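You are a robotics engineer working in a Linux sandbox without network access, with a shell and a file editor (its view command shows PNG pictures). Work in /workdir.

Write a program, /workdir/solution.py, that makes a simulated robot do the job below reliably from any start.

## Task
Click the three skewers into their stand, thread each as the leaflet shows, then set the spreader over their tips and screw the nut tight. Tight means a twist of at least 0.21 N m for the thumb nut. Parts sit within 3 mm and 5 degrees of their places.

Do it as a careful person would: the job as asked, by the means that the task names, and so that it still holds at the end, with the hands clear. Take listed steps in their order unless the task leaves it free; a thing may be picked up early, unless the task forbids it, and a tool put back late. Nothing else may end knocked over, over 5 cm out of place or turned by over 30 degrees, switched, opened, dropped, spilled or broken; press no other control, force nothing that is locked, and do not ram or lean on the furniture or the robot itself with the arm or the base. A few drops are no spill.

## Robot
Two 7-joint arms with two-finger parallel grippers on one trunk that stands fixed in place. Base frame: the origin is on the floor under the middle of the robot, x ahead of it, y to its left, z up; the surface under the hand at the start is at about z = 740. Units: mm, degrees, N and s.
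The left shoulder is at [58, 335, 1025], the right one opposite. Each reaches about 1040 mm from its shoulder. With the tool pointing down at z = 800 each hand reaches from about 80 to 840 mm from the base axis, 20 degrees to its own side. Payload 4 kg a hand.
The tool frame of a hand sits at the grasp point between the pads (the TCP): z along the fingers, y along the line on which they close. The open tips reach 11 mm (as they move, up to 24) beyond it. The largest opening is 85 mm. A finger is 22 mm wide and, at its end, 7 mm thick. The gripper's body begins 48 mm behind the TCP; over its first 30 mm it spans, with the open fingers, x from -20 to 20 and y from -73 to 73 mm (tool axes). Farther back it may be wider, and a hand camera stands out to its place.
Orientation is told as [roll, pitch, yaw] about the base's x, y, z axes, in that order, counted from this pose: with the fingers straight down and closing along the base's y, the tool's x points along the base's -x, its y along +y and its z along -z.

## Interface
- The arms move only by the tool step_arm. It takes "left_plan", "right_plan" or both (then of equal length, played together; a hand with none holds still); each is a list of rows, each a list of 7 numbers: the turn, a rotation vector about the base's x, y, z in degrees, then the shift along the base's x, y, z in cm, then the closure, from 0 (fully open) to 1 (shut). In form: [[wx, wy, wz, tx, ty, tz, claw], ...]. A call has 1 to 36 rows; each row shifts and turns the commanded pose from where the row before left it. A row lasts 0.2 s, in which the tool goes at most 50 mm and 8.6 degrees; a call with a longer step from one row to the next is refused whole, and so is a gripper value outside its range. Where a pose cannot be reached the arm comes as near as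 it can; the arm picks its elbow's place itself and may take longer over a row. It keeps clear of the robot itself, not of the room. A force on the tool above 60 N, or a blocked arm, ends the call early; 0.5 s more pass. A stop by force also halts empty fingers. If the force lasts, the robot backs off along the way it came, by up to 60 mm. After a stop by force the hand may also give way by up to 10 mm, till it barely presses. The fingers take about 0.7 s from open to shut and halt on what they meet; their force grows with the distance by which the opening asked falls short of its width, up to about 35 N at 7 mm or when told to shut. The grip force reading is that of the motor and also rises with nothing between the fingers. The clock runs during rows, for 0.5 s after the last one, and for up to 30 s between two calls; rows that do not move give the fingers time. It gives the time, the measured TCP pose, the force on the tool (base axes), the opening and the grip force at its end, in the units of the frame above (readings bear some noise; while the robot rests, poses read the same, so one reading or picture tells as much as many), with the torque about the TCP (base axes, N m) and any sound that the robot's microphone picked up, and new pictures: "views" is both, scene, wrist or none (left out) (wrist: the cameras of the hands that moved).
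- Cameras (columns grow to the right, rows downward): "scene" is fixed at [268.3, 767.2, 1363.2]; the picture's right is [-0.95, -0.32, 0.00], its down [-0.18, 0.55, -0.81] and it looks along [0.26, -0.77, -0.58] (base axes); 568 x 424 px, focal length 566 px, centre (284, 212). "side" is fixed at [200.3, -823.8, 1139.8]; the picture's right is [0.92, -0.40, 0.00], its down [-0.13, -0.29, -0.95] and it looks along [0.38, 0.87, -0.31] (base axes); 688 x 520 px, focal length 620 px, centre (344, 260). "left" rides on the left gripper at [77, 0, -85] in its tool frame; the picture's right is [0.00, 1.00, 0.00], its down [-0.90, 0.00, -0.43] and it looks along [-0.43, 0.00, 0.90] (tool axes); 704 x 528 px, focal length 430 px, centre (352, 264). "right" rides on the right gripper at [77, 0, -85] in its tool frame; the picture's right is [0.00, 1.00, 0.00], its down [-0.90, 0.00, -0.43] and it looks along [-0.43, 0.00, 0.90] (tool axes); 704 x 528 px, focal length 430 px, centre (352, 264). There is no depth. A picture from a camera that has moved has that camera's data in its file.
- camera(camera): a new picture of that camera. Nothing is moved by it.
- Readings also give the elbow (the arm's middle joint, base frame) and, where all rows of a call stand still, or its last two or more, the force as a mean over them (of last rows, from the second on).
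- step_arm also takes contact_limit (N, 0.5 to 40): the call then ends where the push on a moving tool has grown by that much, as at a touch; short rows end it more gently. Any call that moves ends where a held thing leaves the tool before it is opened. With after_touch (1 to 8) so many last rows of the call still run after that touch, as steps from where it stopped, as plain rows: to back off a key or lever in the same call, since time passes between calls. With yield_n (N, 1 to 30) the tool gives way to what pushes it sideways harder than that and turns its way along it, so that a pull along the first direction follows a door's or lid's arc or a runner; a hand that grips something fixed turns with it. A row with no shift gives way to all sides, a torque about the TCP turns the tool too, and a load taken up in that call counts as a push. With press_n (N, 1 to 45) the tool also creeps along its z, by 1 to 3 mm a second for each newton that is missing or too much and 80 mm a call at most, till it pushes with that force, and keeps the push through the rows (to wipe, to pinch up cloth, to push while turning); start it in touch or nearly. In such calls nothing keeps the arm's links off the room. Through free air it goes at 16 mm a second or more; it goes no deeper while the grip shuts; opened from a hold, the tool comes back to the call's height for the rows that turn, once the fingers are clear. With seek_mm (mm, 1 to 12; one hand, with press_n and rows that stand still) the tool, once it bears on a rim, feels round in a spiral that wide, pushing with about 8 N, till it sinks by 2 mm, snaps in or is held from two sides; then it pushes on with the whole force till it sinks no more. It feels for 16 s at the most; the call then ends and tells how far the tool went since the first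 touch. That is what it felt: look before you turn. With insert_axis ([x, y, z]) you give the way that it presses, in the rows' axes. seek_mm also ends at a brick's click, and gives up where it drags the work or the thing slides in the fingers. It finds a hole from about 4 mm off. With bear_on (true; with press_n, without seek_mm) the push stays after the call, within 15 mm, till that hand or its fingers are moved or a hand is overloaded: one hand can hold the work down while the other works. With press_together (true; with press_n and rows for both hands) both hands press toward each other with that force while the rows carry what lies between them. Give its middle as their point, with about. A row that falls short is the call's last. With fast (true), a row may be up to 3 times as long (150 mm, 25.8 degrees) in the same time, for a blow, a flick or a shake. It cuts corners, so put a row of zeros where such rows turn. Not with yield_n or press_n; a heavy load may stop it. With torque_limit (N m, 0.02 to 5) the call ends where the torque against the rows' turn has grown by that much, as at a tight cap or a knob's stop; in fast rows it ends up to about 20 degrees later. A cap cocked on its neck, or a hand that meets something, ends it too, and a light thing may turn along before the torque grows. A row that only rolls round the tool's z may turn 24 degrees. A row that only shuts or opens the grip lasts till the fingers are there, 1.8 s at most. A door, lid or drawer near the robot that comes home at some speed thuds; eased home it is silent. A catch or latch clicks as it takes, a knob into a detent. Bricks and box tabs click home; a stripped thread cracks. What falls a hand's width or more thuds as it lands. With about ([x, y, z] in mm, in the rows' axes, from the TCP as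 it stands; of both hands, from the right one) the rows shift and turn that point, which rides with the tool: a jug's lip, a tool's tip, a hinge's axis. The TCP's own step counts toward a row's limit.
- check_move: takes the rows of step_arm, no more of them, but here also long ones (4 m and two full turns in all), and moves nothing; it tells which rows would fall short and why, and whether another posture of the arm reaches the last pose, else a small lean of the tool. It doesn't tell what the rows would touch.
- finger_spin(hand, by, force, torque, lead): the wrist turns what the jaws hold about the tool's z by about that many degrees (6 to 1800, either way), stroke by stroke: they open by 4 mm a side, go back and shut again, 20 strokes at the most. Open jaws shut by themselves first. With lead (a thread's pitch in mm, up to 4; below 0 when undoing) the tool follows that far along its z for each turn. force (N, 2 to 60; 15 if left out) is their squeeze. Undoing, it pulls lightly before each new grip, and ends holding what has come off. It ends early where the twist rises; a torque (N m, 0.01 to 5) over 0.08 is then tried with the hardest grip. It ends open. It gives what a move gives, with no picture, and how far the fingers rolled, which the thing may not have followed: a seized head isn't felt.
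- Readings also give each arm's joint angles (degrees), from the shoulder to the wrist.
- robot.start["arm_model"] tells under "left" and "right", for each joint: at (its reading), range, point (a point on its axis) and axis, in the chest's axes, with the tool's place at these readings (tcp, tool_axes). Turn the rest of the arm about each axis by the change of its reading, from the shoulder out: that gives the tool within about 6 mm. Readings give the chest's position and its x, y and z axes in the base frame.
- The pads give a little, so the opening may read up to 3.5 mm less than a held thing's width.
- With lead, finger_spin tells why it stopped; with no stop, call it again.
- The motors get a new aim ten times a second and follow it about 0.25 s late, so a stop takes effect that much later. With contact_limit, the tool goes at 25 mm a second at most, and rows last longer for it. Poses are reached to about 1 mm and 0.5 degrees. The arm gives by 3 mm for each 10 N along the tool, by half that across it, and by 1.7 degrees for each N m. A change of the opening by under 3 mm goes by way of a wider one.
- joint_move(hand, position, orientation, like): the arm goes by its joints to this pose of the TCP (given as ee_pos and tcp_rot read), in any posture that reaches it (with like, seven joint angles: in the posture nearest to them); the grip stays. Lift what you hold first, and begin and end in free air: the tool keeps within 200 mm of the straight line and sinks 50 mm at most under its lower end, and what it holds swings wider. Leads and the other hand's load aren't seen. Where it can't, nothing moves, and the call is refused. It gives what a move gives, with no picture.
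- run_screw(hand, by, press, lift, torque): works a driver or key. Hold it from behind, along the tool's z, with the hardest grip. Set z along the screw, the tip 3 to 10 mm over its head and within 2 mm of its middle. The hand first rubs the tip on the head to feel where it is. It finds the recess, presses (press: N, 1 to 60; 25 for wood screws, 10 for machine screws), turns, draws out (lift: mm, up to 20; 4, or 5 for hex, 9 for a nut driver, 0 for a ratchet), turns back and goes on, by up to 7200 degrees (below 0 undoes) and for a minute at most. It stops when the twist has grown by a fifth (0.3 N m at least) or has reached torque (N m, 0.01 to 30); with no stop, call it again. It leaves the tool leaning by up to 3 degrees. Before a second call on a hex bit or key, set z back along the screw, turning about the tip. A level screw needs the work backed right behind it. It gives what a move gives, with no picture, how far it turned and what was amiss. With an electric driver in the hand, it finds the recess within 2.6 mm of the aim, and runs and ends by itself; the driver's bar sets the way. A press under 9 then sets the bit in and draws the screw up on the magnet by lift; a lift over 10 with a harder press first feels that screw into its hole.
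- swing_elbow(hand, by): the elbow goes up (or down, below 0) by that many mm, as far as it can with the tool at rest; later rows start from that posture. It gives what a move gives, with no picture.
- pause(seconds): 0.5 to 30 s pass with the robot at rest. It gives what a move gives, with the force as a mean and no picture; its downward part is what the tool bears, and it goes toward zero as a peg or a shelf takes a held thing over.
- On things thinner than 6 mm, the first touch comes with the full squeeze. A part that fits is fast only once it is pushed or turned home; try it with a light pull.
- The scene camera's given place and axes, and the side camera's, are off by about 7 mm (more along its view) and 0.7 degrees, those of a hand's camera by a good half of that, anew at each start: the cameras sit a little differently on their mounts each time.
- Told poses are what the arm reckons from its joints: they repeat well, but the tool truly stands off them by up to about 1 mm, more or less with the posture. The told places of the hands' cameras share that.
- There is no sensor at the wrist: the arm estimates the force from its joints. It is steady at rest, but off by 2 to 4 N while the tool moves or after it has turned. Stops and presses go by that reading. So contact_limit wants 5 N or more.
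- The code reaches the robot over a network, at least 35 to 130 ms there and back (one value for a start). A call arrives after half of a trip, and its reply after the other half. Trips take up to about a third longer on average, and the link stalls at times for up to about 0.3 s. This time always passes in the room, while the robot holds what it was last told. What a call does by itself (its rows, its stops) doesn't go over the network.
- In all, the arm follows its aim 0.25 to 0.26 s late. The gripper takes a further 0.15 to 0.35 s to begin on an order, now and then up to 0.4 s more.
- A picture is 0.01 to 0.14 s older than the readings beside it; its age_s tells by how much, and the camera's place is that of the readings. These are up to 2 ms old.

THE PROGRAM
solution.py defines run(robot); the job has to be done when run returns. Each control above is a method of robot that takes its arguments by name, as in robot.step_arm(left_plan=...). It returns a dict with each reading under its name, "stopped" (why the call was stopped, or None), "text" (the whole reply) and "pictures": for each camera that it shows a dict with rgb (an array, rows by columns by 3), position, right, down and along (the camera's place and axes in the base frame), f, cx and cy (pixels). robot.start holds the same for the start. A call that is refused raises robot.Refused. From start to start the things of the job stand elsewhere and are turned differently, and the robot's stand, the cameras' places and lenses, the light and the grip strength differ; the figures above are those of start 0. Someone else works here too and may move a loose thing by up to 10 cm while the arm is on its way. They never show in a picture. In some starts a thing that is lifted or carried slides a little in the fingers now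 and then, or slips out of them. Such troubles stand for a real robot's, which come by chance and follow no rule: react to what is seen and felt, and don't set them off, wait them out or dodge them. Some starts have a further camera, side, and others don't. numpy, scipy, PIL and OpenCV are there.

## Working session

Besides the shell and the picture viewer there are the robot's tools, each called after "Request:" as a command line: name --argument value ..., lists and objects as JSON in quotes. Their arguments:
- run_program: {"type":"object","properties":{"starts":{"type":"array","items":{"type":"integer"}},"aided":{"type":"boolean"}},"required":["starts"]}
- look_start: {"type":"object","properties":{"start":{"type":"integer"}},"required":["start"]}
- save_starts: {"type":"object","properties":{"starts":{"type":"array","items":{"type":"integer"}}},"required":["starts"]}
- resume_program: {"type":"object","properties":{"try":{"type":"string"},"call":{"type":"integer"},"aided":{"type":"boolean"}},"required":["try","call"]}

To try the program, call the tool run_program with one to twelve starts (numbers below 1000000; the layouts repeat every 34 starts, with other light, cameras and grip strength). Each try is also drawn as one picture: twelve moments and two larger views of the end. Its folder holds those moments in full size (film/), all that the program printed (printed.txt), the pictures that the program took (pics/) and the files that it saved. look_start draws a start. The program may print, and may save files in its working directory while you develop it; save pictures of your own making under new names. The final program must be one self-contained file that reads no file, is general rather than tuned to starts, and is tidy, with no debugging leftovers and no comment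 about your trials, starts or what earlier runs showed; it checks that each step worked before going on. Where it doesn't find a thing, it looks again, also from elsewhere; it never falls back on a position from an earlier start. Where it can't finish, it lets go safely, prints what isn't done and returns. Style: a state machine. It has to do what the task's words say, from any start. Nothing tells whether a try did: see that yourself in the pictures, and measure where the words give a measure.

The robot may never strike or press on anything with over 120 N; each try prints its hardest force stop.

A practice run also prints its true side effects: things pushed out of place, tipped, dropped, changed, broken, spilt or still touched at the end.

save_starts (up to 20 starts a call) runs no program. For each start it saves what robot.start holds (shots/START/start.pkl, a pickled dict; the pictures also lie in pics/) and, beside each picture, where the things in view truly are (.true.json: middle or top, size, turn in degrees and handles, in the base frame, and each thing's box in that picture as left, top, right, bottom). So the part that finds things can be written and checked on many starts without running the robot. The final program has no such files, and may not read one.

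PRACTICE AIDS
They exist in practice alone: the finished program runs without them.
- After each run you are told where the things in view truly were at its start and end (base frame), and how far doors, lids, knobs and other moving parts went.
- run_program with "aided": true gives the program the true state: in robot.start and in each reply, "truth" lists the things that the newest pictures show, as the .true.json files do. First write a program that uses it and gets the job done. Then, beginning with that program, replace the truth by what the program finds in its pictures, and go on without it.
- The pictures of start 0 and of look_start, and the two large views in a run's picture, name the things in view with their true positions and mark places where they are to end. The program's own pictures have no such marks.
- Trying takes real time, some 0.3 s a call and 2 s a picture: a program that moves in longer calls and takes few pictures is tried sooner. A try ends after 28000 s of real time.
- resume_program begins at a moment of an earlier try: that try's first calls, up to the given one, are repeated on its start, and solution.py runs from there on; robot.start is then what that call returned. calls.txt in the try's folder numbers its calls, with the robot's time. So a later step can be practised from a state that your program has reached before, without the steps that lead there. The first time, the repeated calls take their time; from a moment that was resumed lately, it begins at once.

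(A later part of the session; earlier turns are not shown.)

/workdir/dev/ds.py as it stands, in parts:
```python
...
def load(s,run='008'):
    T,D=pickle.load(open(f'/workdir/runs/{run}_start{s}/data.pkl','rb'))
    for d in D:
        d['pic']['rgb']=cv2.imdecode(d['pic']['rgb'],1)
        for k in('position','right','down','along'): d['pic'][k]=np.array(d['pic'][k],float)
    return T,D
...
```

View /workdir/view/b023.png

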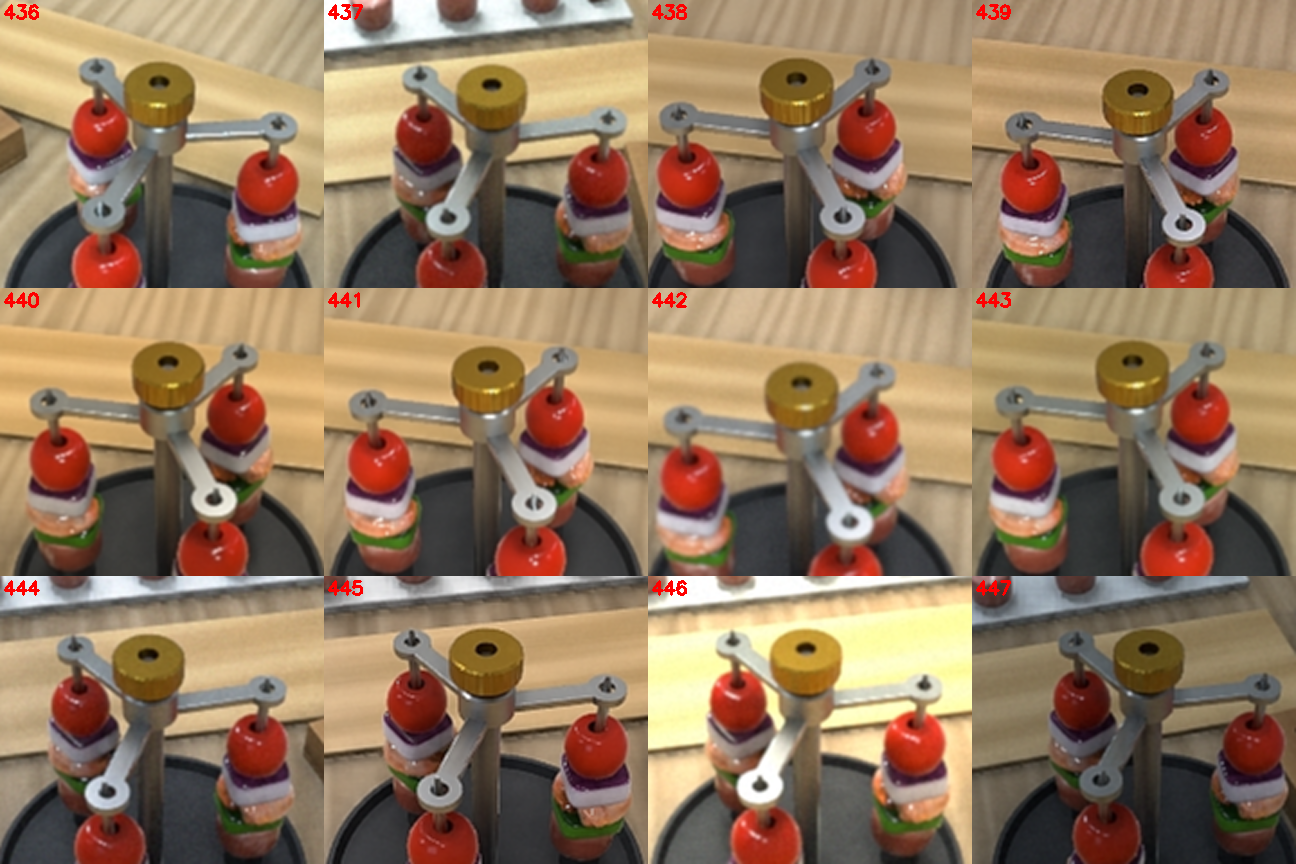

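View /workdir/runs/023_start437/film.png

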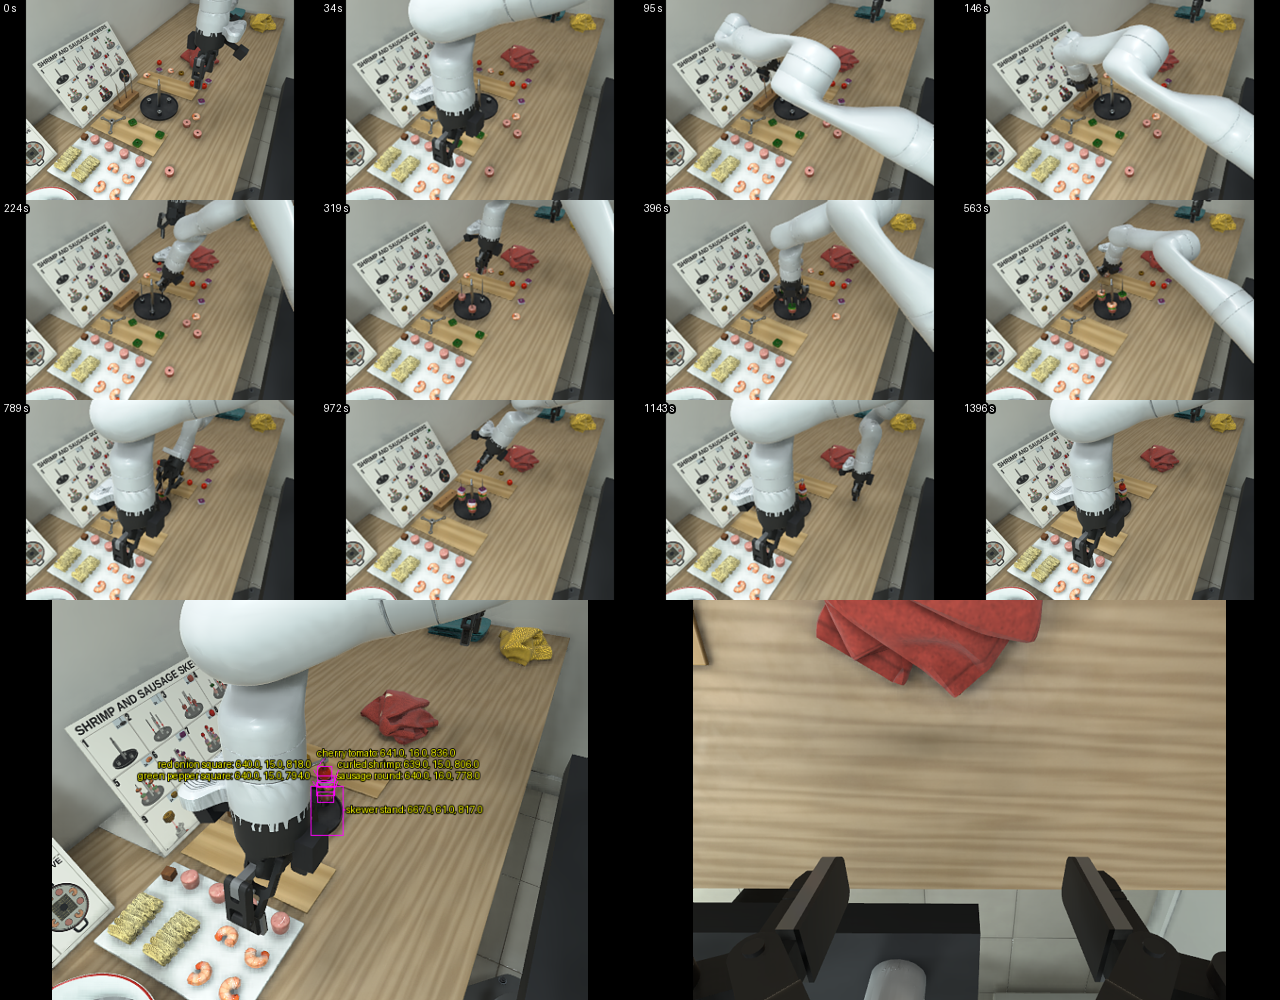

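```bash
cd /workdir; python - <<'E'
import glob,json,numpy as np
for s in (437,):
    fs=sorted(glob.glob(f'runs/023_start{s}/pics/*.json'),key=lambda f:int(f.split('/')[-1].split('_')[0]))
    for f in fs:
        if 'true' in f: continue
        j=json.load(open(f))
        print(f.split('/')[-1][:-5], np.round(j.get('position',[0])).astype(int), end=' | ')
    print(j)
E
cat runs/023_start437/printed.txt; ls runs/023_start437/pics | head -12; ls runs/023_start447/film runs/023_start437/film
```

```text
000_left [ 353  164 1139] | 000_scene [ 298  674 1426] | 000_side [ 170 -711 1124] | 000_right [ 439 -170 1086] | 006_left [ 341  189 1180] | 009_left [ 510  189 1180] | 011_left [ 680  191 1180] | 015_right [ 339 -230 1180] | 018_right [ 510 -230 1180] | 020_right [ 680 -229 1179] | 026_left [ 737  103 1048] | 028_left [ 788  131 1051] | 037_left [ 691   51 1142] | 039_left [ 719   64 1143] | 046_right [ 489  -25 1054] | 050_right [ 529  -96 1054] | 056_right [ 529  -96 1054] | 060_left [ 744   40 1047] | 062_left [ 795   70 1049] | 070_left [ 659   96 1141] | 075_right [ 537 -116 1054] | 077_right [ 576 -131 1055] | 083_right [ 576 -131 1055] | 087_left [ 789  -28 1041] | 089_left [ 817   25 1044] | 096_left [ 680    5 1136] | 101_right [ 596 -226 1055] | 103_right [ 682 -227 1055] | 109_right [ 682 -226 1055] | 113_left [ 494  161 1042] | 115_left [524 109 922] | 122_left [ 759   60 1043] | 127_left [ 759   60 1041] | 130_left [ 508  179 1019] | 132_left [508 121 901] | 138_left [ 716   85 1020] | 144_left [ 714   85 1020] | 147_left [ 433  235 1032] | 149_left [485 266 913] | 155_left [ 699   15 1034] | 161_left [ 701   16 1032] | 163_left [ 753  220 1041] | 166_left [723 166 922] | 172_left [ 759   60 1042] | 178_left [ 759   59 1041] | 181_left [ 787   60 1026] |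 183_left [ 617  252 1032] | 185_left [618 193 911] | 192_left [ 671   55 1033] | 198_left [ 670   53 1031] | 200_left [ 696  315 1019] | 202_left [690 258 900] | 209_left [ 679   83 1019] | 214_left [ 677   83 1018] | 217_left [ 413  -32 1031] | 219_left [412  29 905] | 225_left [ 778   58 1032] | 231_left [ 778   61 1031] | 234_right [ 746 -307 1032] | 237_right [ 769 -252  906] | 243_right [ 638  163 1032] | 248_right [ 637  164 1031] | 252_left [ 841  -74 1046] | 254_left [ 821 -132  928] | 265_left [ 342  190 1179] | 267_left [ 510  190 1180] | 269_left [ 681  191 1179] | 273_right [ 340 -230 1178] | 276_right [ 509 -230 1180] | 278_right [ 679 -230 1179] | 282_right [ 745 -131 1045] | 284_right [ 799 -159  926] | 292_left [ 380   30 1180] | 294_left [ 559   30 1179] | 297_left [ 721   31 1180] | 301_right [ 379  -70 1174] | 303_right [ 560  -70 1179] | 305_right [ 720  -70 1179] | 310_right [ 834  -58 1041] | 312_right [ 850 -117  922] | 318_right [ 682   14 1040] | 323_right [ 682   15 1042] | 325_right [ 676   75 1025] | 328_right [ 630   33 1047] | 336_right [ 676   75 1026] | 338_right [ 642   14 1048] | 347_right [ 675   74 1026] | 349_right [ 646   37 1047] | 357_right [ 676   73 1025] | 360_left [ 558  -66 1041] | 362_left [ 510 -103  918] | 369_left [ 761   59 1041] | 374_left [ 761   58 1041] | 376_left [ 444 -234 1046] | 378_left [ 502 -253  923] | 385_left [ 650   89 1046] | 390_left [ 651   90 1047] | 393_right [ 728 -165 1048] | 395_right [ 782 -190  924] | 401_right [ 650   32 1045] | 407_right [ 649   31 1047] | 411_left [ 449 -180 1046] | 413_left [ 506 -196  932] | 419_left [ 737   60 1050] | 421_left [ 734   44 1049] | 423_left [ 716    9 1049] | 425_left [ 677   12 1047] | 428_left [ 660   16 1047] | 433_left [ 659   16 1047] | 436_right [ 847 -323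 1042] | 438_right [ 847 -264  925] | 444_right [ 752   80 1043] | 449_right [ 752   82 1040] | 453_left [ 522 -185 1047] | 455_left [ 581 -184  937] | 461_left [ 647   85 1049] | 466_left [ 646   86 1047] | 468_left [ 730  160 1041] | 470_left [782 188 930] | 476_left [ 687   26 1046] | 484_right [ 624 -179 1081] | 486_right [ 732 -286 1018] | 488_right [ 732 -227  898] | 500_left [ 377 -203 1020] | 502_left [ 436 -204  898] | 508_left [ 667  -17 1019] | 520_right [ 624 -180 1095] | {'position': [623.7, -180.1, 1094.8], 'right': [-0.9845, 0.1756, 0.002], 'down': [0.1348, 0.7485, 0.6492], 'along': [0.1125, 0.6394, -0.7606], 'f': 429.9, 'cx': 352.0, 'cy': 264.0, 'age_s': 0.025}
Setback: the fingers did not get hold of the shrimp.
Setback: the fingers did not get hold of the shrimp.
The skewers are threaded, the spreader is on and the nut is tight.
000_left.json
000_left.png
000_right.json
000_right.png
000_scene.json
000_scene.png
000_side.json
000_side.png
006_left.json
006_left.png
009_left.json
009_left.png
runs/023_start437/film:
00_0s.png
01_34s.png
02_95s.png
03_146s.png
04_224s.png
05_319s.png
06_396s.png
07_563s.png
08_789s.png
09_972s.png
10_1143s.png
11_1396s.png

runs/023_start447/film:
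00_0s.png
01_36s.png
02_102s.png
03_133s.png
04_197s.png
05_278s.png
06_386s.png
07_542s.png
08_750s.png
09_884s.png
10_1081s.png
11_1253s.png
```

```bash
cd /workdir; python - <<'E'
import cv2,numpy as np,glob
T=[]
def add(s,n):
    im=cv2.imread(f'runs/023_start{s}/pics/{n}.png')[::-1,::-1]
    t=cv2.resize(im,(400,300),interpolation=cv2.INTER_AREA);cv2.putText(t,f'{s} {n}',(3,18),0,.6,(0,0,255),2);T.append(t)
for n in ('252_left','254_left','284_right','312_right','011_left','026_left','028_left','037_left'): add(437,n)
fs=[f.split('/')[-1][:-4] for f in sorted(glob.glob('runs/023_start447/pics/*.png')) if not f.split('/')[-1].startswith('000')]
for n in [fs[2]]+fs[6:9]: add(447,n)
cv2.imwrite('view/c023.png',np.vstack([np.hstack(T[i:i+4]) for i in range(0,12,4)]))
E
```

```text
(no output)
```

View /workdir/view/c023.png

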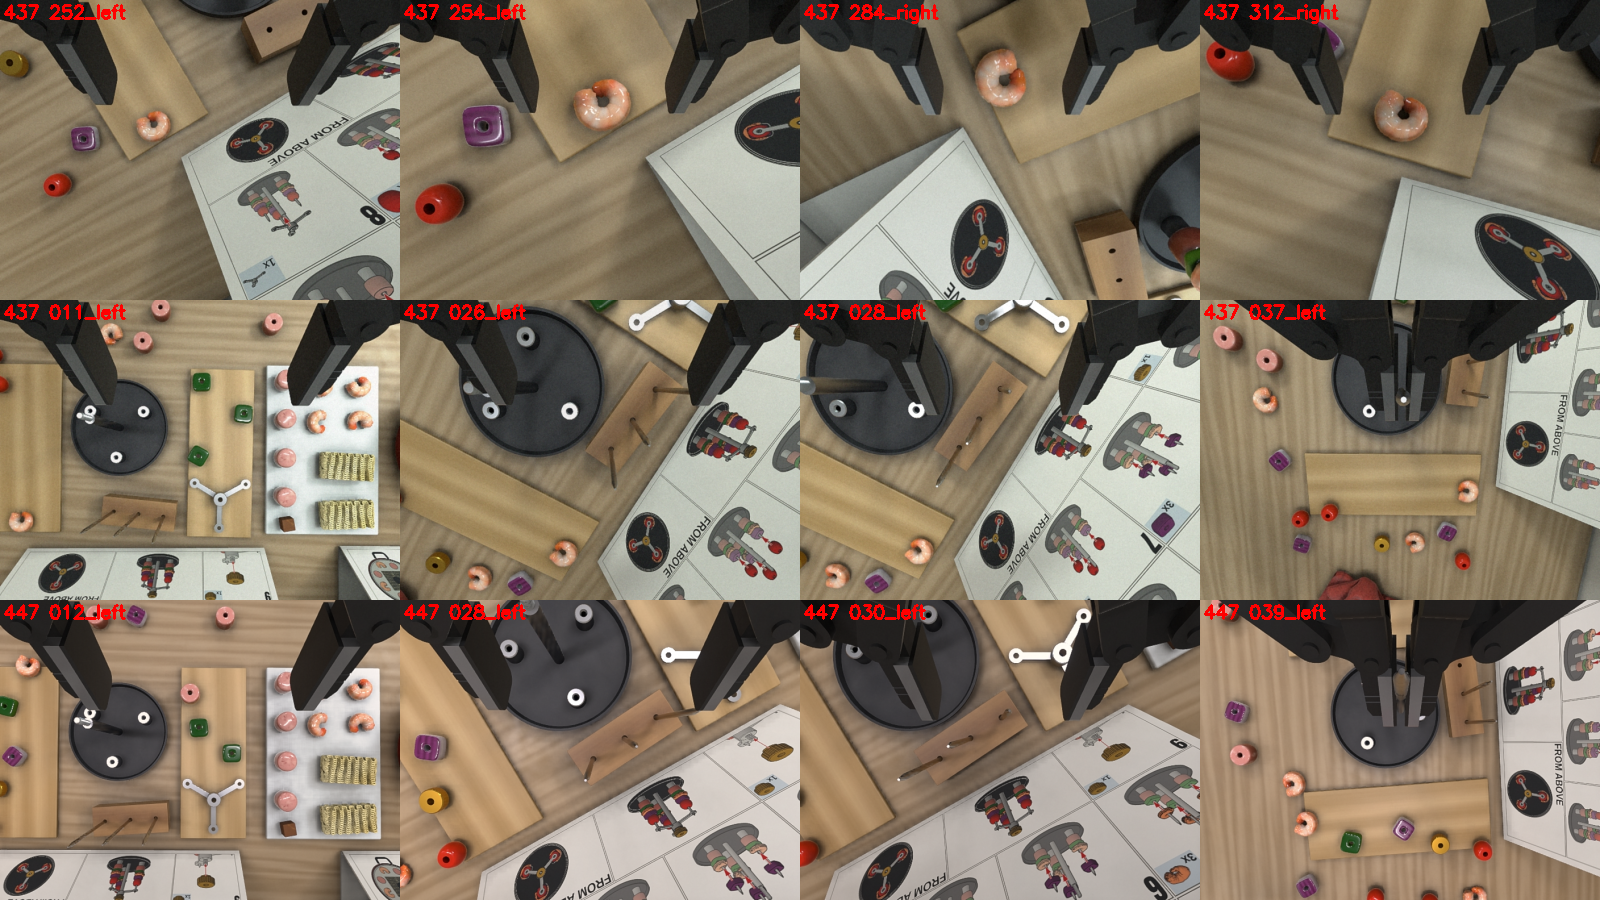

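```bash
cd /workdir; cmp solution.py runs/023_start447/solution.py && echo "solution.py is the file that was tried"
```

```text
solution.py is the file that was tried
```

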